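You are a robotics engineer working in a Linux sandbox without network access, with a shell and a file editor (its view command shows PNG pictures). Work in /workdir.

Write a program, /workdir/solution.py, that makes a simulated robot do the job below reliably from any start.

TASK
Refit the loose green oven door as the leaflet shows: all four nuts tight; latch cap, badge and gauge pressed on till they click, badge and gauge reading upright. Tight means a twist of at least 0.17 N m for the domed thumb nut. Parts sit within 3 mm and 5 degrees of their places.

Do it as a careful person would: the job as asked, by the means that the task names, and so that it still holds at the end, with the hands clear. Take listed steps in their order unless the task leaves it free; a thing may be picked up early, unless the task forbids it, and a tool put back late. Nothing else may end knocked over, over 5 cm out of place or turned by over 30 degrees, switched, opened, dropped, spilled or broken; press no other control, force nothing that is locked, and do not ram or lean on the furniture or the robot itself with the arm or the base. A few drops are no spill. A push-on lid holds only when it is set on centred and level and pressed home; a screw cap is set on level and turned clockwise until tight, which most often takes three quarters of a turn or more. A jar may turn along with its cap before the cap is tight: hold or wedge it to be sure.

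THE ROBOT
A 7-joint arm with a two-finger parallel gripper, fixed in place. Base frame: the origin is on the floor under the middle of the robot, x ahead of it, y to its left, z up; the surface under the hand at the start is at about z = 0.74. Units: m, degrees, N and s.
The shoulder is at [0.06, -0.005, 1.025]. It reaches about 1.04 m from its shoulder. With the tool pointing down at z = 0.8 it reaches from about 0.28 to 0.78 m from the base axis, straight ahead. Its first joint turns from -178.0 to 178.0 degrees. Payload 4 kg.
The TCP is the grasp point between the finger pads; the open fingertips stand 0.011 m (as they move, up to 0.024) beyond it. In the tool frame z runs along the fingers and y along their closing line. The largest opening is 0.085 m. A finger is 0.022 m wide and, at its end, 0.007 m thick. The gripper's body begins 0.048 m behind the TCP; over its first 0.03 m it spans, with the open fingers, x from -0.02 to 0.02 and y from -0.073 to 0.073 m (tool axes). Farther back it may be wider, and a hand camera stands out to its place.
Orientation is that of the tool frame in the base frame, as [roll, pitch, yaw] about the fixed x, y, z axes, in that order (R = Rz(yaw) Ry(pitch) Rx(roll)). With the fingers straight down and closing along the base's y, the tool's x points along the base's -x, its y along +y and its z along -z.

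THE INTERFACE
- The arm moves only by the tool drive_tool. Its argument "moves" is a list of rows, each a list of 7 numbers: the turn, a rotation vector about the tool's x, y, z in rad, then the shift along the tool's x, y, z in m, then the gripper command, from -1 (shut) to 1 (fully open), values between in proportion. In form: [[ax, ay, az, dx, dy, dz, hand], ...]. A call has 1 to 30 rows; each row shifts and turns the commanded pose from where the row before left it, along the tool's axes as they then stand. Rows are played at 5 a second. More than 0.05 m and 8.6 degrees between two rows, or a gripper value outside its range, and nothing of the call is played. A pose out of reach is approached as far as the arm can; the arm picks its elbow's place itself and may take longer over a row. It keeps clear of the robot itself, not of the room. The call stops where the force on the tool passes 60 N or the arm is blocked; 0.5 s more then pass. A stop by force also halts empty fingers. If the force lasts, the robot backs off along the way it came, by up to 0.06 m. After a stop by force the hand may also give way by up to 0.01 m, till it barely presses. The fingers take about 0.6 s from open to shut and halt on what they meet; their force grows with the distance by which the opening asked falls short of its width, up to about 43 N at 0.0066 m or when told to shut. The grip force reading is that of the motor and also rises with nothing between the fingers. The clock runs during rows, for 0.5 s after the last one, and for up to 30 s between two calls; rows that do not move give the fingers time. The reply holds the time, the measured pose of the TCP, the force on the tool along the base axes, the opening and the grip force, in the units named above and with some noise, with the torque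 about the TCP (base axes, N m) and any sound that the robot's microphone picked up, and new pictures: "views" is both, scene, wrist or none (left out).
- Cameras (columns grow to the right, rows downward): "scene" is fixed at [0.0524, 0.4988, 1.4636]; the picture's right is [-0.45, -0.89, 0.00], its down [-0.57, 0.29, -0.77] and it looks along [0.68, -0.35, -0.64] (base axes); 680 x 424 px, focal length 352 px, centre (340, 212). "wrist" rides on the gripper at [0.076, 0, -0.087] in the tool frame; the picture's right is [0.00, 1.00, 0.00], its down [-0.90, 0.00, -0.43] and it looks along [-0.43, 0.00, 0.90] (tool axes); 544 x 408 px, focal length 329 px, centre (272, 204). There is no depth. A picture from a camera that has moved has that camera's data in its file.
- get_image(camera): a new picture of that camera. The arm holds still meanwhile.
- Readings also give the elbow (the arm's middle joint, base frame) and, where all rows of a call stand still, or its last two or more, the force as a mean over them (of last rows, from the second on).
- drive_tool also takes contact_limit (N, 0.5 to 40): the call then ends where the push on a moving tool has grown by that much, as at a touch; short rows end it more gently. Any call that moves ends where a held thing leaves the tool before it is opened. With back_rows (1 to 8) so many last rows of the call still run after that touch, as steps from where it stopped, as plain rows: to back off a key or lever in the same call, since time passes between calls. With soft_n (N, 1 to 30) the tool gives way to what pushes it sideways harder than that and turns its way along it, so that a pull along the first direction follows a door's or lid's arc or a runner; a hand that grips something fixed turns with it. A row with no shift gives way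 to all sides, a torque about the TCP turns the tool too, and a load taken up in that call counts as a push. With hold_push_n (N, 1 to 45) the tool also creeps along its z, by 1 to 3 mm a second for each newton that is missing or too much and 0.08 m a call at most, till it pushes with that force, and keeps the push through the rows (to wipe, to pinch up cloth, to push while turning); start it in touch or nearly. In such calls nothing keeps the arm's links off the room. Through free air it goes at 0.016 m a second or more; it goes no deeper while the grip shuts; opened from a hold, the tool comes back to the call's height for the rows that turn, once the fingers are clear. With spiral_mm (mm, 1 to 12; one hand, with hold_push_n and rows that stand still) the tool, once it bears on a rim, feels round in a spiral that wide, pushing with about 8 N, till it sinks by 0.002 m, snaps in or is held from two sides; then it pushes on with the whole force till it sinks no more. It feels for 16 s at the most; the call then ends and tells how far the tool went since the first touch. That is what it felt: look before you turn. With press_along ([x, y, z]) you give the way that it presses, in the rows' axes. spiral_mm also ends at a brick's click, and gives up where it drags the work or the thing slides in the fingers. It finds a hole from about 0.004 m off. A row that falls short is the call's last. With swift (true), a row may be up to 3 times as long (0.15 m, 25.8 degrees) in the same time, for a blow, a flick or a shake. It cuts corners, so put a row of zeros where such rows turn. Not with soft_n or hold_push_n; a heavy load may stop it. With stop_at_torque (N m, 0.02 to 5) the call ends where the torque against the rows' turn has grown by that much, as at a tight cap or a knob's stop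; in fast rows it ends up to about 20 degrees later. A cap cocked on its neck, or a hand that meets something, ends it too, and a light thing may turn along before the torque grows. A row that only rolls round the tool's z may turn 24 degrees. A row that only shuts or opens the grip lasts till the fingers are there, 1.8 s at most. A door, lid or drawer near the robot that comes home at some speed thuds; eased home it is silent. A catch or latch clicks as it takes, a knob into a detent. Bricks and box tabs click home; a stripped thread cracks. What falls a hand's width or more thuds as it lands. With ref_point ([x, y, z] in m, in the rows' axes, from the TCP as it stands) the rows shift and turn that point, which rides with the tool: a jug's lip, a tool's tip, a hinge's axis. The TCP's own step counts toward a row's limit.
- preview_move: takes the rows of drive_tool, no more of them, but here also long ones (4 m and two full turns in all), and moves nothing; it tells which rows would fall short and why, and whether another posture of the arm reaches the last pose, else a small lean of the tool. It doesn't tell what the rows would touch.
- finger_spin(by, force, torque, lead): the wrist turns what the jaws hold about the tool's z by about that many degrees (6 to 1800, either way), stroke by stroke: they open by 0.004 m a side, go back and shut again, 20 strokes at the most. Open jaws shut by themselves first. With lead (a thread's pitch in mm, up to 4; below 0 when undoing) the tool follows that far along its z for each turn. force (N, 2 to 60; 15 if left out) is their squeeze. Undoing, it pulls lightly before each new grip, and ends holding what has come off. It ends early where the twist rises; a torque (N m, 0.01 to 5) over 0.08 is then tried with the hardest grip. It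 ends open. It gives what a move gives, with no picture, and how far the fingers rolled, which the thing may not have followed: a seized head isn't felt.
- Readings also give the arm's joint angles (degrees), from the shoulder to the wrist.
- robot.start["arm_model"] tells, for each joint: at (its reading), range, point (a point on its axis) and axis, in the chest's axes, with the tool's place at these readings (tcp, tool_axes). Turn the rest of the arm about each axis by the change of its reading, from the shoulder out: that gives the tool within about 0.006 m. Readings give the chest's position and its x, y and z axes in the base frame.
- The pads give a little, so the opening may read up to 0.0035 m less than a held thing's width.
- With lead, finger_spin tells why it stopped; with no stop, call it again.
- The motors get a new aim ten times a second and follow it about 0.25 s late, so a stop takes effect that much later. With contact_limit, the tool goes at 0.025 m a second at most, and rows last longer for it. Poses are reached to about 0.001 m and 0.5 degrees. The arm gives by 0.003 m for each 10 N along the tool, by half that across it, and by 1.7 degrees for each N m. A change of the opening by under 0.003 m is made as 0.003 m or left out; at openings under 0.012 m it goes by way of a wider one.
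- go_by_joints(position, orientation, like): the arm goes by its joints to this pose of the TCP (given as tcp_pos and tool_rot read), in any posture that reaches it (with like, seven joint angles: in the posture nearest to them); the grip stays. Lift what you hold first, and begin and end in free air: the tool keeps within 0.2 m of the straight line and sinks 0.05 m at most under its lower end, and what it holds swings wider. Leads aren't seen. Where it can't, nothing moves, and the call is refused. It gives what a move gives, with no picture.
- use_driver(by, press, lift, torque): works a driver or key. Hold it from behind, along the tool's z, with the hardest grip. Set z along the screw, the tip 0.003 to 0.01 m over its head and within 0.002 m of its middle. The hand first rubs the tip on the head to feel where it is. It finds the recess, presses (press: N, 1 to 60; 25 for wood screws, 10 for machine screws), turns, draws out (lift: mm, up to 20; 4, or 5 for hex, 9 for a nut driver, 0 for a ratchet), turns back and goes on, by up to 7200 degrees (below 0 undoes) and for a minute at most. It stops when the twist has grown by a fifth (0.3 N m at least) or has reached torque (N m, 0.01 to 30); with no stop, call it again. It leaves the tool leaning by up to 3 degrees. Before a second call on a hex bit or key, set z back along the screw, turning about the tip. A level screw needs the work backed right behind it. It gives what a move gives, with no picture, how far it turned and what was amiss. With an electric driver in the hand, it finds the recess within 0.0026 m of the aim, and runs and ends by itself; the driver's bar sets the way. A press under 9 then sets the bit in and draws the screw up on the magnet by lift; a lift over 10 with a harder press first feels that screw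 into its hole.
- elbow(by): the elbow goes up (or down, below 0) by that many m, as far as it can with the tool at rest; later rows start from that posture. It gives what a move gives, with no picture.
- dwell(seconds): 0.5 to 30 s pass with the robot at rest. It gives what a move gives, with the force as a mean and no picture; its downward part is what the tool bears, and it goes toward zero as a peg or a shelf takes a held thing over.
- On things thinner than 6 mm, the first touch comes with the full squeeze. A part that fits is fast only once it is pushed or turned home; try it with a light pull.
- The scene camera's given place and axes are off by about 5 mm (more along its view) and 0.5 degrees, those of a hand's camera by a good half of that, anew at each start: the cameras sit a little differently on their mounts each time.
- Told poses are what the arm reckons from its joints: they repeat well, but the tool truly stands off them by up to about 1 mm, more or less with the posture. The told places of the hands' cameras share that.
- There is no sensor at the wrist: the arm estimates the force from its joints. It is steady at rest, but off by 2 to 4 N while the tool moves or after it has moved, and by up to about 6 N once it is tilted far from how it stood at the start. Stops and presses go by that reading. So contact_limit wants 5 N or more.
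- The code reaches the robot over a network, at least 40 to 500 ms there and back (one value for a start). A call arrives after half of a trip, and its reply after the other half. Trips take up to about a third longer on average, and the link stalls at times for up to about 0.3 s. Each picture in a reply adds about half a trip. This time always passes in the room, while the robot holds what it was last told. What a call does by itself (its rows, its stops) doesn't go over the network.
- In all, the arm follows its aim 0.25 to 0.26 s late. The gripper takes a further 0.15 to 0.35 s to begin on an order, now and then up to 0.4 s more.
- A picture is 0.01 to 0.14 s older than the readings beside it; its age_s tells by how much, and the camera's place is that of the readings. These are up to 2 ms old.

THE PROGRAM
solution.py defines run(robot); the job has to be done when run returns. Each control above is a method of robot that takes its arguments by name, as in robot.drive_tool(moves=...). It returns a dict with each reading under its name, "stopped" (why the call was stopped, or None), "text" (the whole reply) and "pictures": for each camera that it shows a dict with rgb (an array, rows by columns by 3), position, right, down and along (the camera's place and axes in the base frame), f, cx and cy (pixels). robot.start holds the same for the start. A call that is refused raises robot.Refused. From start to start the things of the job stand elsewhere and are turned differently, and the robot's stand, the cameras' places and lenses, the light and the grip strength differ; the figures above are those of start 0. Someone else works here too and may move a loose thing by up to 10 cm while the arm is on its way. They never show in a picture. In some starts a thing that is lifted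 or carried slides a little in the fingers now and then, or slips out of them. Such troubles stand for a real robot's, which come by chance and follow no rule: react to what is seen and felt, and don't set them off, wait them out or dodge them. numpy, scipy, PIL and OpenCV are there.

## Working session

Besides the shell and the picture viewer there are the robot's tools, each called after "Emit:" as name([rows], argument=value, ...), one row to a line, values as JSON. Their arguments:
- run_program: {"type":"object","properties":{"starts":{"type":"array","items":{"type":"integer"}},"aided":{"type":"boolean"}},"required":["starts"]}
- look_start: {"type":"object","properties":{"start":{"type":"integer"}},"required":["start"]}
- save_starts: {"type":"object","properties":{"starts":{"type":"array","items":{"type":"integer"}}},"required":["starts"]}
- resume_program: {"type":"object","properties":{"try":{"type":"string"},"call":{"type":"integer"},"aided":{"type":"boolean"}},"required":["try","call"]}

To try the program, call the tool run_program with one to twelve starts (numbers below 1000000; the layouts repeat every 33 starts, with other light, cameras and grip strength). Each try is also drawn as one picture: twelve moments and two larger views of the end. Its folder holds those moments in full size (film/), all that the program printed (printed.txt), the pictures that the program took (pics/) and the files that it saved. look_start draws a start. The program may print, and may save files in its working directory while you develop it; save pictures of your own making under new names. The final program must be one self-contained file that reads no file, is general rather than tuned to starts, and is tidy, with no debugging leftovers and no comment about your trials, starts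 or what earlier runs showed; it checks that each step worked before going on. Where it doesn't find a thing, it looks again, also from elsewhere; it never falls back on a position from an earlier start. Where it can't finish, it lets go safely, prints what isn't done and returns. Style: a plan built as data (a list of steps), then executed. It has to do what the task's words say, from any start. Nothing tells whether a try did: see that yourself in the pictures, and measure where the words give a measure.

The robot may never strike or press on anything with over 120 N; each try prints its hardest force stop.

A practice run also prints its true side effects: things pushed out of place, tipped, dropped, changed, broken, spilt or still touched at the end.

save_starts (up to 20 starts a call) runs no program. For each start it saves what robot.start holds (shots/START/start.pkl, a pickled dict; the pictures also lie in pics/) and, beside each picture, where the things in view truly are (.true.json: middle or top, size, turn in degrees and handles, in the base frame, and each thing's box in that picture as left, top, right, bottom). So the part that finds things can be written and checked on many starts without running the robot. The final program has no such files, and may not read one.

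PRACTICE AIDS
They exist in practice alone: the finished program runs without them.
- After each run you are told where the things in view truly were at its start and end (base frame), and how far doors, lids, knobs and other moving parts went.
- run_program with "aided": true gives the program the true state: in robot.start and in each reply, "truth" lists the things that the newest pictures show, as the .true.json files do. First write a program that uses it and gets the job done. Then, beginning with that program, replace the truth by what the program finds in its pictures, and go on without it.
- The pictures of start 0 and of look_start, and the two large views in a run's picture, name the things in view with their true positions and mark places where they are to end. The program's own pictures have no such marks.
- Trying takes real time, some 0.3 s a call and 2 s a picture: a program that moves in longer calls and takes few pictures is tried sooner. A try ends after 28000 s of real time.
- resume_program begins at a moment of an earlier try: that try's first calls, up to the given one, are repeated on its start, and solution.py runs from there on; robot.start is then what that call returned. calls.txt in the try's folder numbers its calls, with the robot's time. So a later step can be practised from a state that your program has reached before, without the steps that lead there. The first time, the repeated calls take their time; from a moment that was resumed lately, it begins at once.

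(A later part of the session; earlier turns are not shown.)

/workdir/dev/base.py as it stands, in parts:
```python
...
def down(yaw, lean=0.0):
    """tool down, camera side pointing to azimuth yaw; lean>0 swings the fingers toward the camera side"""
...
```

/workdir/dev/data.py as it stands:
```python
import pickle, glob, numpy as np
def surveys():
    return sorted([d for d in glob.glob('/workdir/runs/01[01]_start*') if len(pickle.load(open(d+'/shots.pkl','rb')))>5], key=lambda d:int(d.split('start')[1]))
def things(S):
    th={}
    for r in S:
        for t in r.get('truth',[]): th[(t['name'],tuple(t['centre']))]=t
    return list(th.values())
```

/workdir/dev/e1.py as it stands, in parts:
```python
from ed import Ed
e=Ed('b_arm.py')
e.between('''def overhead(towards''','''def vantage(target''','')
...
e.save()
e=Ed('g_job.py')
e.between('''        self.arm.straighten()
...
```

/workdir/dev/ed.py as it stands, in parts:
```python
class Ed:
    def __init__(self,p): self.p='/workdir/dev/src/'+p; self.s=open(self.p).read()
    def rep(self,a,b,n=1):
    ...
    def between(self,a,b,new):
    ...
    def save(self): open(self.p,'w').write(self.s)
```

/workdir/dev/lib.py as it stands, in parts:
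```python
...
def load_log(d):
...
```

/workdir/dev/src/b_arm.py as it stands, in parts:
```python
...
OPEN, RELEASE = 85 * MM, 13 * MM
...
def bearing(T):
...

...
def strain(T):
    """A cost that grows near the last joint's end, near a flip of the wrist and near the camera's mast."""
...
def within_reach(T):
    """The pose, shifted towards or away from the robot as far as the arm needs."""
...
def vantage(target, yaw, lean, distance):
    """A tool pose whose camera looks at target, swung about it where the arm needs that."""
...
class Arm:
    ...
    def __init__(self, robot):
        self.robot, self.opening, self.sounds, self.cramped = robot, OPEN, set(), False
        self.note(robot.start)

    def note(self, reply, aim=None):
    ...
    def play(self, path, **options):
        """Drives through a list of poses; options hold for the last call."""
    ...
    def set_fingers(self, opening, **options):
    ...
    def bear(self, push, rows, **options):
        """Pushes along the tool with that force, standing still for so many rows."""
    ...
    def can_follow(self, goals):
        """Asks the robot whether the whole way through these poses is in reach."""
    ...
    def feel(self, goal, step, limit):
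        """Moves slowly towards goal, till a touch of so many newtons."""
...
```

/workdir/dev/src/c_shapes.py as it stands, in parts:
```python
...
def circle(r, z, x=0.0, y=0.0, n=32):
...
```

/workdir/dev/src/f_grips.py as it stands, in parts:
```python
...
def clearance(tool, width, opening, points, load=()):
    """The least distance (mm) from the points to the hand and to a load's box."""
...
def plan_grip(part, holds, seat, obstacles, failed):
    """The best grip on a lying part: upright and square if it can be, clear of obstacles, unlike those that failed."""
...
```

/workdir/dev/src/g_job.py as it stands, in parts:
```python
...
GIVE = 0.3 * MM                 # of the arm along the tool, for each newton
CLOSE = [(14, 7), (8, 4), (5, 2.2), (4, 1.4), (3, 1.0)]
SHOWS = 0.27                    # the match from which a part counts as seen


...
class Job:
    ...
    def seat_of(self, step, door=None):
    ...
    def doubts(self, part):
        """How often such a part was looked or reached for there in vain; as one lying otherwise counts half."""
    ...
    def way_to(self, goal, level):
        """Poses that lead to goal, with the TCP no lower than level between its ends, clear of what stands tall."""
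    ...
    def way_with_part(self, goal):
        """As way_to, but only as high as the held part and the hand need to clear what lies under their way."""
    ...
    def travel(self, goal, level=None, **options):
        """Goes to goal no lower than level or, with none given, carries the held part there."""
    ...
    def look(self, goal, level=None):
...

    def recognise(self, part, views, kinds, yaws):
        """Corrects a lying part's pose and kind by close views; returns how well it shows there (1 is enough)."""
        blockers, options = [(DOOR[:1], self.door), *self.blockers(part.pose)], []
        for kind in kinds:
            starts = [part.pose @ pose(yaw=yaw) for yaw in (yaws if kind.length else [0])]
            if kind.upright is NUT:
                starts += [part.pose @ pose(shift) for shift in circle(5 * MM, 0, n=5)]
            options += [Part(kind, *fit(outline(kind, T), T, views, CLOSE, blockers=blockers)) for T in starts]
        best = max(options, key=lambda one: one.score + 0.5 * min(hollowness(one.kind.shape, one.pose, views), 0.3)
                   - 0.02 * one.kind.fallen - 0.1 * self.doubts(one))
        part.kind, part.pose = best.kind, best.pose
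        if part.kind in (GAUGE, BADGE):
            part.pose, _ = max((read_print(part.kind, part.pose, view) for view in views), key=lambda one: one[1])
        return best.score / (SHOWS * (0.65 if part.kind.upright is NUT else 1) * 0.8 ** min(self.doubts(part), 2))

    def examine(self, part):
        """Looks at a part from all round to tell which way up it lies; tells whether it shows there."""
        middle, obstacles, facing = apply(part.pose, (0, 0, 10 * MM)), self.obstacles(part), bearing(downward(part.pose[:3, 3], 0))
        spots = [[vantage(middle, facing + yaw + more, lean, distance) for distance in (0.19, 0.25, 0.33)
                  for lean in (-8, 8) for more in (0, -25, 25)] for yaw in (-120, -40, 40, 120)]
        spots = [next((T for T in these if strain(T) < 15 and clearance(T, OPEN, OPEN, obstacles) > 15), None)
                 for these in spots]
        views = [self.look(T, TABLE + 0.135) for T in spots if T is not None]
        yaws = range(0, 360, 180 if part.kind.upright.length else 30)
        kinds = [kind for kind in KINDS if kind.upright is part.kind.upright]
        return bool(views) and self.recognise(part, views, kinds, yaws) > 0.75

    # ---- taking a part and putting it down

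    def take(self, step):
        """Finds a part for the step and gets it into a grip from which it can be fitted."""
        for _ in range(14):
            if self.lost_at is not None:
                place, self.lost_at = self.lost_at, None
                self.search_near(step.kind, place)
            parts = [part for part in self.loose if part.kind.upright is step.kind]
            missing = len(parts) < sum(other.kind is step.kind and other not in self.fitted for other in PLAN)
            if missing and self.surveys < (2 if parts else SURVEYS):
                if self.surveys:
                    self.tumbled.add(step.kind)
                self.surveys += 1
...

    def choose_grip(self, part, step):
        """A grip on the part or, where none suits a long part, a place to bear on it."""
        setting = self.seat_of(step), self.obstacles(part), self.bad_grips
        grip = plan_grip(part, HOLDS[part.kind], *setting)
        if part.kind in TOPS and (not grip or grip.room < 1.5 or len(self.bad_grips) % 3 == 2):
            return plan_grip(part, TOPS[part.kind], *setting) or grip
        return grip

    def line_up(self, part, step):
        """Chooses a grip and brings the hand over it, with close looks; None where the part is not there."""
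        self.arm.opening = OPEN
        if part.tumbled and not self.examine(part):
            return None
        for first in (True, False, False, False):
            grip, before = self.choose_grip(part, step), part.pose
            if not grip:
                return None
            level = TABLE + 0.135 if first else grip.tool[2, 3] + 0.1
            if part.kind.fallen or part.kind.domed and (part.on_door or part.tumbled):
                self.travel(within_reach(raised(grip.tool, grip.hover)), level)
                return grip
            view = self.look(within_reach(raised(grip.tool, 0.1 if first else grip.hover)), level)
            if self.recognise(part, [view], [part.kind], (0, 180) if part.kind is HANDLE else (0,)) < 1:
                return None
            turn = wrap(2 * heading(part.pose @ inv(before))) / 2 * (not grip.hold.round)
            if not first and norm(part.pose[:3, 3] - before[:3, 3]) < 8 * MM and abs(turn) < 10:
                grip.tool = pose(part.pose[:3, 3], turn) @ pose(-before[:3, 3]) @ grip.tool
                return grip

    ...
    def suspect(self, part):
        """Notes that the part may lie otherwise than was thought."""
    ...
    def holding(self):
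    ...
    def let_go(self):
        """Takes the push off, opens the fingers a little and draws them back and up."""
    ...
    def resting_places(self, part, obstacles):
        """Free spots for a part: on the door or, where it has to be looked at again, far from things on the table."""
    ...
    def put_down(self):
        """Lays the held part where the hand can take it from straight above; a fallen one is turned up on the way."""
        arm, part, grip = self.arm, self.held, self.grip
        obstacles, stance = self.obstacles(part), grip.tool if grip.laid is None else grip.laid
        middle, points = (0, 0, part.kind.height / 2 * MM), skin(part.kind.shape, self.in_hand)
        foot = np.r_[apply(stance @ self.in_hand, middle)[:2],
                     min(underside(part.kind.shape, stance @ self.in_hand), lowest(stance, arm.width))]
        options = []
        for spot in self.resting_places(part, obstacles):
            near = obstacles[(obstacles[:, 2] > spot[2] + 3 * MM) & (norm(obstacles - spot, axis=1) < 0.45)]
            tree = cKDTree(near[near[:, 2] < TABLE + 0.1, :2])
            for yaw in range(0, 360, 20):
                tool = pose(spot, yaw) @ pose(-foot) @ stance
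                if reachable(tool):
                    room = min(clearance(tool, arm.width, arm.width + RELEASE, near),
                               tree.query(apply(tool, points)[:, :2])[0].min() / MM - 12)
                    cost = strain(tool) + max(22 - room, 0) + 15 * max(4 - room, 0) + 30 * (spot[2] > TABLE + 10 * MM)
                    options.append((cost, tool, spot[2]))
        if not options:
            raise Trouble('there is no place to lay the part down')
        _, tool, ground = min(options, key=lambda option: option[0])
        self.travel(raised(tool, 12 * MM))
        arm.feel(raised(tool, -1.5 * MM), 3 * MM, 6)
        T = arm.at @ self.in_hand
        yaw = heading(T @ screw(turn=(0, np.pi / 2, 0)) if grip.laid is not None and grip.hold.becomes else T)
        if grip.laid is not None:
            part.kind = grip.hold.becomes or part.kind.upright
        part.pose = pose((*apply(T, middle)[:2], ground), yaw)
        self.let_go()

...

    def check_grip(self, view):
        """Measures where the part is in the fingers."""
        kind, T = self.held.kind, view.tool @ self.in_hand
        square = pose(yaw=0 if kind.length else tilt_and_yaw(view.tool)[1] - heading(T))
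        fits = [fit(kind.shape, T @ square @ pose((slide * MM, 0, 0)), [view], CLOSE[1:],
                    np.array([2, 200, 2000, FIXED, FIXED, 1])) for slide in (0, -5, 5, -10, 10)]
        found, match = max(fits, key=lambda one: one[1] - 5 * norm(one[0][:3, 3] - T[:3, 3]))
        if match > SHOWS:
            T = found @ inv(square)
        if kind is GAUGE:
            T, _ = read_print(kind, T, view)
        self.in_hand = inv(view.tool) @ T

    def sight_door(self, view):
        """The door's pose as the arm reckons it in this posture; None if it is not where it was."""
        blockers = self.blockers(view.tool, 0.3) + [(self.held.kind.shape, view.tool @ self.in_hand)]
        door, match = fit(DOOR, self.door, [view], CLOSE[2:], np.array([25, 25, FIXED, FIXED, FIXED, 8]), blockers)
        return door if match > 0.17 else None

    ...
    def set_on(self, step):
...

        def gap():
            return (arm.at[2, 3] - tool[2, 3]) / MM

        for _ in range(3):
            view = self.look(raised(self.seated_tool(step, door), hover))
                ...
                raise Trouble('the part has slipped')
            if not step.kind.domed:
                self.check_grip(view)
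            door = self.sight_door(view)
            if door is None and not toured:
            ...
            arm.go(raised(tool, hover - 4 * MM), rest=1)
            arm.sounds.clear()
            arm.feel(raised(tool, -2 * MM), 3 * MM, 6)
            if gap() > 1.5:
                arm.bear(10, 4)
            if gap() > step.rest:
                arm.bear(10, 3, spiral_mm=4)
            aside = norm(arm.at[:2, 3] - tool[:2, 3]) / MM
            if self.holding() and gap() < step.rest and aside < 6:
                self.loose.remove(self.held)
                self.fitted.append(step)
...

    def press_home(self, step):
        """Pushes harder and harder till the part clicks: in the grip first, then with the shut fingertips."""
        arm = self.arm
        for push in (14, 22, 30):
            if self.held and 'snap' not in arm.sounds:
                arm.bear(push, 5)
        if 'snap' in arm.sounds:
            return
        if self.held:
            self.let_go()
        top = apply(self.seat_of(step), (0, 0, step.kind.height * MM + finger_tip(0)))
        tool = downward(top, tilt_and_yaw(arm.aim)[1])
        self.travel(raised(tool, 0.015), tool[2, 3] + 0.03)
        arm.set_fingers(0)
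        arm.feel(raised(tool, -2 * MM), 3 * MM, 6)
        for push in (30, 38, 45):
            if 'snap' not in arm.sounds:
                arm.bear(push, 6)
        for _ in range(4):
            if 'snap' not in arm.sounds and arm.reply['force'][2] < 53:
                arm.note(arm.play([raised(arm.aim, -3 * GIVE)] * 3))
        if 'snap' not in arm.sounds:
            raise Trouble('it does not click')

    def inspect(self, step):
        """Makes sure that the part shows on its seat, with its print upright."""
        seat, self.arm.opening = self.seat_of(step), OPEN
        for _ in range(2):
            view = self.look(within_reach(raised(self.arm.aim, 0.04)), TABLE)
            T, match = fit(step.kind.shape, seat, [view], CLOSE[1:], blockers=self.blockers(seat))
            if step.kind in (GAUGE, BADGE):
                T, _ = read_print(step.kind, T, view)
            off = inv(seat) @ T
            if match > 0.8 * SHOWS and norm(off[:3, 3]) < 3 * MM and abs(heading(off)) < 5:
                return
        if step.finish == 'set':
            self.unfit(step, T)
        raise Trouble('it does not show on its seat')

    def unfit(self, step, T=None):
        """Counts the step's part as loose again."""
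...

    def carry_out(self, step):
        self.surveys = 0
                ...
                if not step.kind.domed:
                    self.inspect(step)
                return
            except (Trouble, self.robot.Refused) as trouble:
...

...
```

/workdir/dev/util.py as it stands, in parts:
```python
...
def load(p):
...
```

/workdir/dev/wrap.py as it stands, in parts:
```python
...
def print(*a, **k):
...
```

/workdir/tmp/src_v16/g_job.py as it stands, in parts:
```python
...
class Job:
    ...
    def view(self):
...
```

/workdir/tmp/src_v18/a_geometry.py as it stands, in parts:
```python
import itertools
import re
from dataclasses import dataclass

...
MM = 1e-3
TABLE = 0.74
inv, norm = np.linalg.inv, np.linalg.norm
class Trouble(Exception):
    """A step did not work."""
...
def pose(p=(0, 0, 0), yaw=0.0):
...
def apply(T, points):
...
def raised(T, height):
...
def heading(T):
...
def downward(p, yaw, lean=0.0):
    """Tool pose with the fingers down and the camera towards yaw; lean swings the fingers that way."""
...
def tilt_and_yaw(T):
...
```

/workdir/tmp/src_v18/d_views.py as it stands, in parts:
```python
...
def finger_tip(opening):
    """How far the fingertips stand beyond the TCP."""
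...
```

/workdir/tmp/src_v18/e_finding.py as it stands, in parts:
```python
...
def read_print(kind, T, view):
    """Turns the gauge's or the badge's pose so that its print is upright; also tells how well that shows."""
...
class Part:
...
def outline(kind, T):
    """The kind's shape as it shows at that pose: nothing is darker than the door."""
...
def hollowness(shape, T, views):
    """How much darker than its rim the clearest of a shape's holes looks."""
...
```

```bash
cd /workdir/dev; cat > /tmp/e2.py <<'EOF'
import sys; sys.path.insert(0,'/workdir/dev')
from ed import Ed
e=Ed('g_job.py')
e.rep('''SHOWS = 0.27                    # the match from which a part counts as seen
''','''SHOWS, READS = 0.27, 0.45       # the matches from which a part counts as seen, and its print as read
''')
e.between('    def recognise(self','    # ---- taking a part','''    def recognise(self, part, views, kinds, yaws):
        """Corrects a lying part's pose and kind by close views; returns how well it shows there (1 is enough)."""
        blockers, options = [(DOOR[:1], self.door), *self.blockers(part.pose)], []

        def merit(one):
            return (one.score + 0.5 * min(hollowness(one.kind.shape, one.pose, views), 0.3)
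                    - 0.02 * one.kind.fallen - 0.1 * self.doubts(one))

        def likeliest(kind, starts):
            return max((Part(kind, *fit(outline(kind, T), T, views, CLOSE, blockers=blockers)) for T in starts), key=merit)

        for kind in kinds:
            starts = [part.pose @ pose(yaw=yaw) for yaw in (yaws if kind.length else [0])]
            if kind.upright is NUT:
                starts += [part.pose @ pose(shift) for shift in circle(5 * MM, 0, n=5)]
            one = likeliest(kind, starts)
            if kind.length > 50:                            # its sides match at any shift along them
                other = likeliest(kind, [one.pose @ pose((x * MM, 0, 0), yaw) for x in range(-60, 61, 10) for yaw in yaws])
                one = other if merit(other) > merit(one) + 0.05 else one
            if kind in PRINTED:
                one.pose, legible = max((read_print(kind, one.pose, view) for view in views), key=lambda read: read[1])
                one.score *= 1.5 if legible > READS else 0.1
            options.append(one)
        best = max(options, key=merit)
        part.kind, part.pose = best.kind, best.pose
        return best.score / (SHOWS * (0.65 if part.kind.upright is NUT else 1) * 0.8 ** min(self.doubts(part), 2))

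    def look_round(self, part):
        """Close views of a part from all sides that the hand can get to."""
        middle, obstacles, views = apply(part.pose, (0, 0, 10 * MM)), self.obstacles(part), []
        for yaw in bearing(downward(middle, 0)) + np.array([-120, -40, 40, 120]):
            for distance, lean, more in itertools.product((0.19, 0.25, 0.33), (-8, 8), (0, -25, 25)):
                T = vantage(middle, yaw + more, lean, distance)
                if strain(T) < 15 and clearance(T, OPEN, OPEN, obstacles) > 15:
                    views.append(self.look(T, TABLE + 0.135))
                    break
        return views

    def examine(self, part):
        """Finds out which way up a part lies; tells whether it shows there."""
        views, kinds = self.look_round(part), [kind for kind in KINDS if kind.upright is part.kind.upright]
        yaws = range(0, 360, 180 if part.kind.upright.length else 30)
        return bool(views) and self.recognise(part, views, kinds, yaws) > 0.75

''')
e.between('    def choose_grip(self','    def line_up(self','''    def choose_grip(self, part, step):
        """A grip on the part or, where none suits a long part, a place to bear on it."""
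        setting = self.seat_of(step), self.obstacles(part), self.bad_grips
        for _ in range(5):
            grip = plan_grip(part, HOLDS[part.kind], *setting)
            if part.kind in TOPS and (not grip or grip.room < 1.5 or len(self.bad_grips) % 3 == 2):
                grip = plan_grip(part, TOPS[part.kind], *setting) or grip
            if not grip or grip.tool[2, 2] < -0.97 or self.arm.can_follow(self.way_to(grip.tool, grip.tool[2, 3] + 0.1)):
                break
            self.bad_grips.append(grip.tool)
        return grip

''')
e.rep('''        options = []
        for spot in self.resting_places(part, obstacles):''','''        options = []
        for spot in self.resting_places(part, obstacles):''')
e.rep('''                    options.append((cost, tool, spot[2]))
        if not options:
            raise Trouble('there is no place to lay the part down')
        _, tool, ground = min(options, key=lambda option: option[0])
''','''                    options.append((cost, yaw, tool, spot[2]))
        if not options:
            raise Trouble('there is no place to lay the part down')
        options.sort(key=lambda option: option[0])
        for _ in range(8):
            _, yaw, tool, ground = options[0]
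            if arm.can_follow(self.way_with_part(raised(tool, 12 * MM))):
                break
            options.sort(key=lambda option: option[1] == yaw)
''')
e.between('    def check_grip(self','    def sight_door(self','''    def check_grip(self, view):
        """Measures where the part is in the fingers: it may have slid along them, or down."""
        kind, T, options = self.held.kind, view.tool @ self.in_hand, []
        square = pose(yaw=0 if kind.length else tilt_and_yaw(view.tool)[1] - heading(T))
        for sunk in (0, 3):
            fits = [fit(kind.shape, T @ square @ pose((slide * MM, 0, -sunk * MM)), [view], CLOSE[1:],
                        np.array([2, 200, 2000, FIXED, FIXED, 1])) for slide in (0, -5, 5, -10, 10)]
            found, match = max(fits, key=lambda one: one[1] - 5 * norm(one[0][:2, 3] - T[:2, 3]))
            found = found @ inv(square) if match > SHOWS else T
            found, legible = read_print(kind, found, view) if kind in PRINTED else (found, 1.0)
            options.append((match + legible - 0.035 * sunk, legible, found))
        _, legible, found = max(options, key=lambda option: option[0])
        if legible < READS:
            raise Trouble('its print does not show between the fingers')
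        self.in_hand = inv(view.tool) @ found

''')
e.rep('''            if gap() > step.rest:
                arm.bear(10, 3, spiral_mm=4)
            aside = norm(arm.at[:2, 3] - tool[:2, 3]) / MM
            if self.holding() and gap() < step.rest and aside < 6:
''','''            if gap() > step.rest - 1.5 and not arm.clicked:
                arm.bear(10, 3, spiral_mm=4)
            aside = norm(arm.at[:2, 3] - tool[:2, 3]) / MM
            if arm.clicked or self.holding() and gap() < step.rest and aside < 6:
''').rep('            arm.sounds.clear()\n','            arm.clicked = False\n')
e.between('    def press_home(self','    def carry_out(self','''    def press_home(self, step):
        """Pushes harder and harder till the part clicks: in the grip first, then with the shut fingertips."""
        arm = self.arm
        for push in (14, 22, 30):
            if self.held and not arm.clicked:
                arm.bear(push, 5)
        if arm.clicked:
            return
        if self.held:
            self.let_go()
        top = apply(self.seat_of(step), (0, 0, step.kind.height * MM + finger_tip(0)))
        tool = downward(top, tilt_and_yaw(arm.aim)[1])
        self.inspect(step)
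        self.travel(raised(tool, 0.015), tool[2, 3] + 0.03)
        arm.set_fingers(0)
        arm.feel(raised(tool, -2 * MM), 3 * MM, 6)
        for push in (30, 38, 45):
            if not arm.clicked and arm.at[2, 3] > top[2] - 3.5 * MM:
                arm.bear(push, 6)
        for _ in range(4):
            if not arm.clicked and 35 < arm.reply['force'][2] < 53:
                arm.note(arm.play([raised(arm.aim, -3 * GIVE)] * 3))
        if not arm.clicked:
            if abs(arm.at[2, 3] - top[2]) > 2 * MM or next(self.second_thoughts):
                self.unfit(step)
            raise Trouble('it does not click')

    def inspect(self, step):
        """Makes sure that a part with edges shows on its seat, with its print upright."""
        seat, kind = self.seat_of(step), step.kind
        if kind.domed:
            return
        self.arm.opening = OPEN
        for first in (True, False):
            views = ([self.look(within_reach(raised(self.arm.aim, 0.04)), TABLE)] if first
                     else self.look_round(Part(kind, seat)))
            T, match = fit(kind.shape, seat, views, CLOSE[1:], blockers=self.blockers(seat))
            reads = [read_print(kind, T, view) for view in views] if kind in PRINTED else [(T, 1.0)]
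            T, legible = max(reads, key=lambda read: read[1], default=(T, 0.0))
            off = inv(seat) @ T
            if match > 0.8 * SHOWS and legible > READS and norm(off[:3, 3]) < 3 * MM and abs(heading(off)) < 5:
                return
        if not self.arm.clicked:
            self.unfit(step, T)
        raise Trouble('it does not show on its seat')

    def unfit(self, step, T=None):
        """Counts the step's part as loose again."""
        self.fitted.remove(step)
        self.screwed[step] = 0.0
        self.loose.append(Part(step.kind, self.seat_of(step) if T is None else T))
        self.suspect(self.loose[-1])

''')
e.rep('''                if not step.kind.domed:
                    self.inspect(step)
                return''','''                self.inspect(step)
                return''')
e.save()
Ed('b_arm.py').rep('''        self.robot, self.opening, self.sounds, self.cramped = robot, OPEN, set(), False
''','''        self.robot, self.opening, self.clicked, self.cramped = robot, OPEN, False, False
''').rep('''        self.sounds.update(re.findall(r'\\w+', str(reply.get('heard', ''))))
''','''        self.clicked |= 'snap' in str(reply.get('heard'))
''').save()
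Ed('a_geometry.py').rep('import re\n','').save()
EOF
python /tmp/e2.py; cat ../runs/0[12]*/log.txt | grep -o "'heard': '[^']*'" | sort | uniq -c; for f in ../runs/0[12]*/log.txt; do awk -v f=$f '/^==/{s=$0} /heard.*snap/{print s}' $f; done | awk '{print $2,$3,$4}' | sort | uniq -c
```

```text
      1 'heard': 'pop'
    104 'heard': 'snap'
     34 'heard': 'thud'
     27 12 heat gauge
     25 13 name badge
     52 6 latch cap
```

```bash
cd /workdir/dev; grep -B6 -A2 "'pop'" ../runs/0[12]*/log.txt | cut -c1-230; python - <<'EOF'
import sys; sys.path.insert(0,'/workdir/dev')
from ed import Ed
Ed('g_job.py').rep('''            if abs(arm.at[2, 3] - top[2]) > 2 * MM or next(self.second_thoughts):
                self.unfit(step)
''','''            self.unfit(step)
''').save()
EOF
grep -n "sounds" src/*.py mock.py; grep -n "preview\|def " mock.py | head -30
```

```text
../runs/013_start117/log.txt-     fit check_grip 0.33 [-1.2, -0.0, 0.0] [0.0, -0.0, 0.0]
../runs/013_start117/log.txt-     fit sight_door 0.40 [0.1, 0.1, -0.0] [-0.0, -0.0, 0.0]
../runs/013_start117/log.txt-  #134 343s ['set_on'] 2 uvz [-94.9, -59.2, 88.3] F [1, 0, -1] w 21.6 J [48, 38, -5, 97, 5, 46, -4]  
../runs/013_start117/log.txt-  #135 345s ['set_on'] 6{'contact_limit': 6} uvz [-94.7, -59.3, 74.8] F [1, -1, 3] w 21.6 J [48, 39, -6, 99, 5, 43, -4]  
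../runs/013_start117/log.txt-  #136 347s ['press_home'] 5{'hold_push_n': 14} uvz [-94.7, -59.3, 74.6] F [-1, -3, 14] w 21.6 J [48, 39, -6, 99, 5, 43, -4]  
../runs/013_start117/log.txt-  #137 348s ['press_home'] 5{'hold_push_n': 22} uvz [-94.7, -59.4, 74.1] F [-4, -5, 22] w 21.6 J [48, 39, -6, 99, 5, 42, -4]  {'heard': 'snap'}
../runs/013_start117/log.txt:  #138 350s ['ease_off'] 6 uvz [-94.7, -59.2, 74.5] F [-2, -4, 10] w 21.6 J [48, 39, -6, 99, 5, 43, -4]  {'heard': 'pop'}
../runs/013_start117/log.txt-  #139 352s ['let_go'] 1 uvz [-94.6, -59.4, 74.6] F [0, -1, -2] w 34.3 J [48, 39, -6, 98, 5, 43, -4]  
../runs/013_start117/log.txt-  #140 353s ['let_go'] 3 uvz [-94.6, -59.8, 108.0] F [1, 2, -3] w 34.3 J [48, 35, -6, 97, 5, 48, -4]  
11:    def __init__(s): s.T=downward((.45,0,1.05),0); s.w=.085; s.t=0; s.start=s.rep()
12:    def rep(s,**k):
15:    def drive_tool(s,moves,**k):
27:    def go_by_joints(s,position,orientation,like): s.T=screw(position,Rot.from_euler('xyz',orientation,degrees=True).as_rotvec()); return s.rep()
28:    def finger_spin(s,**k): s.w=.032; return s.rep(**{'stopped':'twist','fingers rolled':2150})
29:def find_door(self):
35:def lose(self,part,place): self.gone=part; _lose(self,part,place)
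```

```bash
cd /workdir/dev; python - <<'EOF'
import sys; sys.path.insert(0,'/workdir/dev')
from lib import *
L=load_log('013_start117')
for i in range(133,len(L)):
    c=[t for t in L[i]['reply'].get('truth',[]) or [] if t['name']=='latch cap']
    if c and (i<146 or i>len(L)-25) and L[i]['reply'].get('pictures'): print(i,c[0])
print(L[137]['reply']['text'][:700]); print(L[138]['reply']['text'][:700])
import pickle
o=pickle.load(open('/tmp/st.pkl','rb'))
EOF
python /tmp/st.py >/dev/null; python - <<'EOF'
import pickle
o=pickle.load(open('/tmp/st.pkl','rb'))
for l in o[6][:30]: print(l[:150])
EOF
ls /workdir/runs/013_start117
```

```text
133 {'name': 'latch cap', 'centre': [0.353, 0.374, 0.818], 'size': [0.022, 0.022, 0.015], 'yaw': 158.0, 'tilt': 0, 'foot_top_z': [0.811, 0.826]}
142 {'name': 'latch cap', 'centre': [0.354, 0.375, 0.799], 'size': [0.022, 0.022, 0.015], 'yaw': 158.0, 'tilt': 0, 'foot_top_z': [0.792, 0.807]}
143 {'name': 'latch cap', 'centre': [0.354, 0.375, 0.799], 'size': [0.022, 0.022, 0.015], 'yaw': 158.0, 'tilt': 0, 'foot_top_z': [0.792, 0.807]}
144 {'name': 'latch cap', 'centre': [0.354, 0.375, 0.799], 'size': [0.022, 0.022, 0.015], 'yaw': 158.0, 'tilt': 0, 'foot_top_z': [0.792, 0.807]}
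240 {'name': 'latch cap', 'centre': [0.354, 0.375, 0.799], 'size': [0.022, 0.022, 0.015], 'yaw': 158.0, 'tilt': 0, 'foot_top_z': [0.792, 0.807]}
241 {'name': 'latch cap', 'centre': [0.354, 0.375, 0.799], 'size': [0.022, 0.022, 0.015], 'yaw': 158.0, 'tilt': 0, 'foot_top_z': [0.792, 0.807]}
242 {'name': 'latch cap', 'centre': [0.354, 0.375, 0.799], 'size': [0.022, 0.022, 0.015], 'yaw': 158.0, 'tilt': 0, 'foot_top_z': [0.792, 0.807]}
245 {'name': 'latch cap', 'centre': [0.354, 0.375, 0.799], 'size': [0.022, 0.022, 0.015], 'yaw': 158.0, 'tilt': 0, 'foot_top_z': [0.792, 0.807]}
246 {'name': 'latch cap', 'centre': [0.354, 0.375, 0.799], 'size': [0.022, 0.022, 0.015], 'yaw': 158.0, 'tilt': 0, 'foot_top_z': [0.792, 0.807]}
255 {'name': 'latch cap', 'centre': [0.354, 0.375, 0.799], 'size': [0.022, 0.022, 0.015], 'yaw': 158.0, 'tilt': 0, 'foot_top_z': [0.792, 0.807]}
t: 348.2
tcp_pos: [0.3543, 0.3745, 0.8141]
tool_rot: [-179.7, -0.4, 51.7]
force: [-3.6, -4.8, 21.9]
mean force: [-3.07, -4.75, 20.76]
ft_torque: [-0.33, 0.25, 0.15]
grip_width: 0.0216
grip_force: 37.5
joint angles: [47.7, 38.7, -5.7, 98.7, 4.9, 42.5, -4.1]
elbow: [0.241, 0.1912, 1.353]
joints allow a turn about the tool's z of: [230.0, -230.0]
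chest position: [-0.0004, -0.0004, 1.0249]
chest axes: [[1.0, 0.0, 0.0004], [0.0, 1.0, 0.0004], [-0.0004, -0.0004, 1.0]]
heard: snap
t: 350.1
tcp_pos: [0.3544, 0.3747, 0.8145]
tool_rot: [-179.8, -0.3, 51.7]
force: [-1.9, -3.7, 10.2]
mean force: [-1.98, -3.83, 10.29]
ft_torque: [-0.06, 0.13, 0.14]
grip_width: 0.0216
grip_force: 37.7
joint angles: [47.9, 38.7, -5.6, 98.6, 5.0, 42.6, -4.2]
elbow: [0.24, 0.1909, 1.354]
joints allow a turn about the tool's z of: [230.0, -230.0]
chest position: [-0.0003, -0.0002, 1.0249]
chest axes: [[1.0, 0.0, 0.0002], [0.0, 1.0, 0.0002], [-0.0002, -0.0002, 1.0]]
heard: pop
012_4 |T:1.6 P14:1.4 P22:1.3 P30:0.2*
013_104 |T:1.6 P14:1.4 P22:0.5*
013_108 |T:1.6 P14:1.4 P22:1.3 P30:-0.5*
013_109 |T:4.5 P10:-1.2 P14:-1.3 P22:-2.5*
013_111 |T:1.8 P14:1.6 P22:0.4*
013_112 |T:1.6 P14:1.4 P22:1.3 P30:0.3*
013_117 |T:-0.5 P14:-0.7 P22:-1.2*
013_124 |T:1.8 P14:0.6*
013_129 |T:1.2 P14:0.9 P22:-0.3*
015_170 |T:1.6 P10:1.5 P14:1.4 P22:0.3*
015_172 |T:1.6 P10:1.4 P14:1.4 P22:0.4*
015_174 |T:1.4 P14:1.2 P22:0.2*
015_176 |T:1.4 P14:1.1 P22:0.2*
015_177 |T:1.9 P10:1.7 P14:1.7 P22:1.6 P30:-1.3*
015_178 |T:2.0 P10:1.8 P14:1.8 P22:0.6*
015_184 |T:1.5 P10:1.4 P14:1.2 P22:0.3*
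015_188 |T:1.8 P10:1.6 P14:1.5 P22:0.4*
015_195 |T:1.4 P14:1.1 P22:0.4*
015_197 |T:1.9 P10:1.6 P14:1.5 P22:0.5*
016_200 |T:1.7 P10:1.5 P14:1.5 P22:1.4 P30:0.4*
016_201 |T:1.5 P14:1.3 P22:1.2 P30:-2.3 |Tf:1.7 P30f:0.2*
016_203 |T:-0.3 P14:-0.4 P22:-0.5 P30:-3.1*
016_204 |T:1.5 P14:1.2 P22:0.3*
016_205 |T:1.6 P10:1.5 P14:1.5 P22:1.4 P30:0.1*
016_206 |T:8.1 P10:8.1 S:8.1 |T:8.0 P10:8.0 S:7.7 |T:1.6 P10:1.4 P14:1.4 P22:1.3 P30:-2.2*
016_207 |T:1.8 P10:1.6 P14:1.5 P22:0.6*
016_208 |T:8.2 P10:8.2 S:8.0 |T:7.7 P10:7.6 S:7.8 |T:8.1 P10:8.1 S:7.9
016_210 |T:1.3 P14:1.0 P22:0.4*
016_211 |T:7.2 P10:1.5 P14:1.2 P22:0.2*
024_212 |T:1.8 P10:1.6 P14:1.6 P22:0.6*
calls.txt
film
film.png
log.pkl
log.txt
pics
printed.txt
solution.py
```

```bash
cd /workdir/dev; wc -l src/*.py; cat src/a0_head.py src/a_geometry.py src/b_arm.py
```

```text
    7 src/a0_head.py
   68 src/a_geometry.py
  206 src/b_arm.py
  212 src/c_shapes.py
  150 src/d_views.py
  233 src/e_finding.py
  176 src/f_grips.py
  646 src/g_job.py
 1698 total
"""Refits the loose oven door: hinge straps, latch, handle, heat gauge and name badge, as the leaflet shows.

The fixed camera gives a first guess of the door; a tour with the hand's camera fixes it and finds the loose parts.
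Each step of PLAN then takes a part, sets it on its pins, screws it tight or presses it till it clicks, and checks
the result by touch, sound or sight. A part that has moved, slipped or fallen over is looked for and taken anew.
Poses are 4 x 4 matrices in metres; shapes, seats and clearances are in mm.
"""
import itertools
from dataclasses import dataclass

import cv2
import numpy as np
from scipy.spatial import ConvexHull, cKDTree
from scipy.spatial.transform import Rotation as Rot

MM = 1e-3
TABLE = 0.74
inv, norm = np.linalg.inv, np.linalg.norm


class Trouble(Exception):
    """A step did not work."""


# ---------------------------------------------------------------- geometry

def pose(p=(0, 0, 0), yaw=0.0):
    T = np.eye(4)
    c, s = np.cos(np.radians(yaw)), np.sin(np.radians(yaw))
    T[:2, :2], T[:3, 3] = [[c, -s], [s, c]], p
    return T


def screw(shift=(0, 0, 0), turn=(0, 0, 0)):
    T = np.eye(4)
    T[:3, :3], T[:3, 3] = Rot.from_rotvec(turn).as_matrix(), shift
    return T


def apply(T, points):
    return np.asarray(points, float) @ T[:3, :3].T + T[:3, 3]


def raised(T, height):
    return pose((0, 0, height)) @ T


def wrap(angle):
    return (angle + 180.0) % 360.0 - 180.0


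def heading(T):
    return np.degrees(np.arctan2(T[1, 0], T[0, 0]))


def turn_of(T):
    return Rot.from_matrix(T[:3, :3]).as_rotvec()


def close(A, B, mm, degrees):
    miss = inv(A) @ B
    return norm(miss[:3, 3]) < mm * MM and norm(turn_of(miss)) < np.radians(degrees)


def downward(p, yaw, lean=0.0):
    """Tool pose with the fingers down and the camera towards yaw; lean swings the fingers that way."""
    return pose(p, yaw) @ screw(turn=(0, -np.radians(lean), 0)) @ np.diag([1.0, -1.0, -1.0, 1.0])


def tilt_and_yaw(T):
    axis = np.cross((0, 0, -1.0), T[:3, 2])
    tilt = axis / max(norm(axis), 1e-9) * np.arctan2(norm(axis), -T[2, 2])
    return tilt, heading(screw(turn=-tilt) @ T)


# ---------------------------------------------------------------- the arm

SHOULDER = np.array([0.06, 0.0, 1.025])
UPPER_ARM, FOREARM, HAND = 0.421, 0.314, 0.310
NEAREST, FARTHEST, WRIST_BEND = 0.26, 0.722, 112.0
OPEN, RELEASE = 85 * MM, 13 * MM
CAMERA_AT, CAMERA_AXIS = np.array([0.076, 0, -0.086]), np.array([-0.43, 0, 0.903])


def wrist_of(T):
    """The wrist's centre, from the shoulder."""
    return T[:3, 3] - HAND * T[:3, 2] - SHOULDER


def bearing(T):
    x, y, _ = wrist_of(T)
    return np.degrees(np.arctan2(y, x))


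def winding(T):
    """About how far the last joint is turned from its middle."""
    return wrap(tilt_and_yaw(T)[1] - bearing(T))


def forearm(T):
    """The forearm's direction with the elbow up."""
    w = wrist_of(T)
    d = np.clip(norm(w), NEAREST, FARTHEST)
    slope = np.arcsin(w[2] / norm(w)) - np.arccos((FOREARM ** 2 + d ** 2 - UPPER_ARM ** 2) / (2 * FOREARM * d))
    return np.r_[np.cos(slope) * w[:2] / norm(w[:2]), np.sin(slope)]


def stretch(T):
    """+1 where a pose is too far for the arm, -1 where it is too near, else 0."""
    d = norm(wrist_of(T))
    if not NEAREST < d < FARTHEST:
        return 1 if d > NEAREST else -1
    return int(forearm(T) @ T[:3, 2] < np.cos(np.radians(WRIST_BEND)))


def reachable(T):
    return not stretch(T) and not stretch(raised(T, 0.04)) and abs(winding(T)) < 150


def strain(T):
    """A cost that grows near the last joint's end, near a flip of the wrist and near the camera's mast."""
    x, y, _ = np.cross(forearm(T), T[:3, 2]) @ T[:3, :3]
    plain = winding(T)
    flip = wrap(np.degrees(np.arctan2(x, -y)) - plain)
    wound = max(abs(plain), abs(plain + wrap(2 * flip) / 2))
    return (wound / 40 + (max(wound - 115, 0) / 6) ** 2 + min(abs(flip) / 25, 3.5) ** 2
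            + (max(abs(bearing(T)) - 88, 0) / 3) ** 2)


def within_reach(T):
    """The pose, shifted towards or away from the robot as far as the arm needs."""
    T = T.copy()
    outward = wrist_of(T)[:2] / norm(wrist_of(T)[:2])
    for _ in range(150):
        if not stretch(T):
            break
        T[:2, 3] -= stretch(T) * 2 * MM * outward
    return T


def vantage(target, yaw, lean, distance):
    """A tool pose whose camera looks at target, swung about it where the arm needs that."""
    T = pose(target) @ downward((0, 0, 0), yaw, lean) @ pose(-CAMERA_AXIS * distance - CAMERA_AT)
    for _ in range(25):
        if not stretch(T):
            break
        across = np.cross(wrist_of(T), (0, 0, 1.0))
        swing = screw(turn=across / norm(across) * np.radians(2) * stretch(T))
        T = pose(target) @ swing @ pose(-np.asarray(target)) @ T
    return within_reach(T)


class Arm:
    """Turns goals into rows and keeps track of the pose that the robot was told."""

    def __init__(self, robot):
        self.robot, self.opening, self.clicked, self.cramped = robot, OPEN, False, False
        self.note(robot.start)

    def note(self, reply, aim=None):
        self.reply = reply
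        self.clicked |= 'snap' in str(reply.get('heard'))
        self.at = screw(reply['tcp_pos'], Rot.from_euler('xyz', reply['tool_rot'], degrees=True).as_rotvec())
        if aim is None or reply['stopped'] or not close(aim, self.at, 2.5, 1.5):
            self.aim, self.landings = self.at, 1
        else:
            miss, self.landings = inv(aim) @ self.at, min(self.landings + 1, 6)
            self.aim = aim @ screw(miss[:3, 3] / self.landings, turn_of(miss) / self.landings)
        return reply

    @property
    def width(self):
        return self.reply['grip_width']

    def rows(self, path):
        steps = [inv(a) @ b for a, b in zip([self.aim] + path, path)]
        return [[*map(float, turn_of(s)), *map(float, s[:3, 3]), float(2 * self.opening / OPEN - 1)] for s in steps]

    def play(self, path, **options):
        """Drives through a list of poses; options hold for the last call."""
        while True:
            now, path = path[:30], path[30:]
            reply = self.note(self.robot.drive_tool(moves=self.rows(now), **({} if path else options)), now[-1])
            if not path or reply['stopped'] or not close(self.aim, now[-1], 30, 8):
                return reply
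            path = [now[-1], *path]

    def set_fingers(self, opening, **options):
        self.opening = opening
        return self.note(self.play([self.aim], **options))

    def bear(self, push, rows, **options):
        """Pushes along the tool with that force, standing still for so many rows."""
        return self.note(self.play([self.aim] * rows, hold_push_n=push, **options))

    def route(self, goals, step):
        path, beyond = [self.aim], self.reply['joint angles'][6] - winding(self.aim)
        yaw = bearing(self.aim) + winding(self.aim) + 360 * np.sign(beyond) * (abs(beyond) > 270)
        for goal in goals:
            start = path[-1]
            if len(path) > 1 and np.allclose(start, goal):
                continue
            a = np.r_[start[:3, 3], tilt_and_yaw(start)[0], yaw]
            yaw = bearing(goal) + winding(goal)
            b = np.r_[goal[:3, 3], tilt_and_yaw(goal)[0], yaw]
            turn = np.hypot(b[6] - a[6], np.degrees(norm(b[3:6] - a[3:6])))
            n = int(np.ceil(max(norm(b[:3] - a[:3]) / step, turn / 8.2, 1)))
            while True:
                leg = [within_reach(screw(q[:3], q[3:6]) @ downward((0, 0, 0), q[6]))
                       for q in np.linspace(a, b, n + 1)[1:-1]] + [goal]
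                if all(close(p, q, 49, 8.5) for p, q in zip([start] + leg, leg)):
                    break
                if n > 150:
                    raise Trouble('the arm finds no way there')
                n += 1
            path += leg
        return path[1:]

    def can_follow(self, goals):
        """Asks the robot whether the whole way through these poses is in reach."""
        try:
            path = self.route(goals, 0.047)
            return 'would fall short' not in self.robot.preview_move(moves=self.rows(path[::-1 - len(path) // 30][::-1]))
        except (Trouble, self.robot.Refused):
            return False

    def go(self, *goals, step=0.047, rest=0, **options):
        """Moves in free air; makes sure of getting there."""
        for _ in range(3):
            reply = self.play(self.route(goals, step) + [goals[-1]] * rest, **options)
            if reply['stopped']:
                self.cramped = 'left the tool' not in reply['stopped']
                raise Trouble('the arm was stopped on its way: ' + reply['stopped'])
            if close(goals[-1], self.at, 3, 2):
                return reply
            if not close(goals[-1], self.at, 20, 15):
                break
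            goals = goals[-1:]
        self.cramped = True
        raise Trouble('the arm falls short of a pose')

    def head_for(self, goal):
        """Moves towards goal as far as the arm can."""
        self.play(self.route([within_reach(goal)], 0.03))

    def feel(self, goal, step, limit):
        """Moves slowly towards goal, till a touch of so many newtons."""
        self.note(self.play(self.route([goal], step), contact_limit=limit))

    def lift_elbow(self):
        if abs(self.reply['joint angles'][2]) > 30:
            self.note(self.robot.elbow(by=0.2))

    def flipped(self):
        *_, roll, _, wound = self.reply['joint angles']
        return max(abs(roll), abs(wrap(wound - winding(self.aim)))) > 110

    def straighten(self):
        """Rises high, turning towards the front, and takes up the plain posture."""
        towards, wound = np.clip(bearing(self.aim), -70, 70), self.reply['joint angles'][6]
        swing = pose(SHOULDER, towards - bearing(self.aim)) @ pose(-SHOULDER)
        high = swing @ self.aim @ pose(yaw=30 * np.sign(wound) * (abs(wound) > 120))
        self.head_for(raised(self.aim, 0.05))
        self.head_for(downward((*high[:2, 3], TABLE + 0.36), tilt_and_yaw(high)[1]))
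        if self.at[2, 3] > TABLE + 0.16:
            self.unwind(towards)
        self.cramped = False

    def unwind(self, towards):
        """Takes up the plain elbow-up posture, high over the table and facing that way."""
        for radius, height, aside in ((0.42, 1.09, 0), (0.50, 1.06, 0), (0.42, 1.10, 25), (0.42, 1.10, -25)):
            yaw = float(towards + aside)
            goal = downward(apply(pose((*SHOULDER[:2], height), yaw), (radius, 0, 0)), yaw, 10)
            angles = Rot.from_matrix(goal[:3, :3]).as_euler('xyz', degrees=True)
            try:
                return self.note(self.robot.go_by_joints(position=goal[:3, 3].tolist(), orientation=angles.tolist(),
                                                         like=[yaw, 15, 0, 90, 0, 65, 0]))
            except self.robot.Refused:
                continue
```

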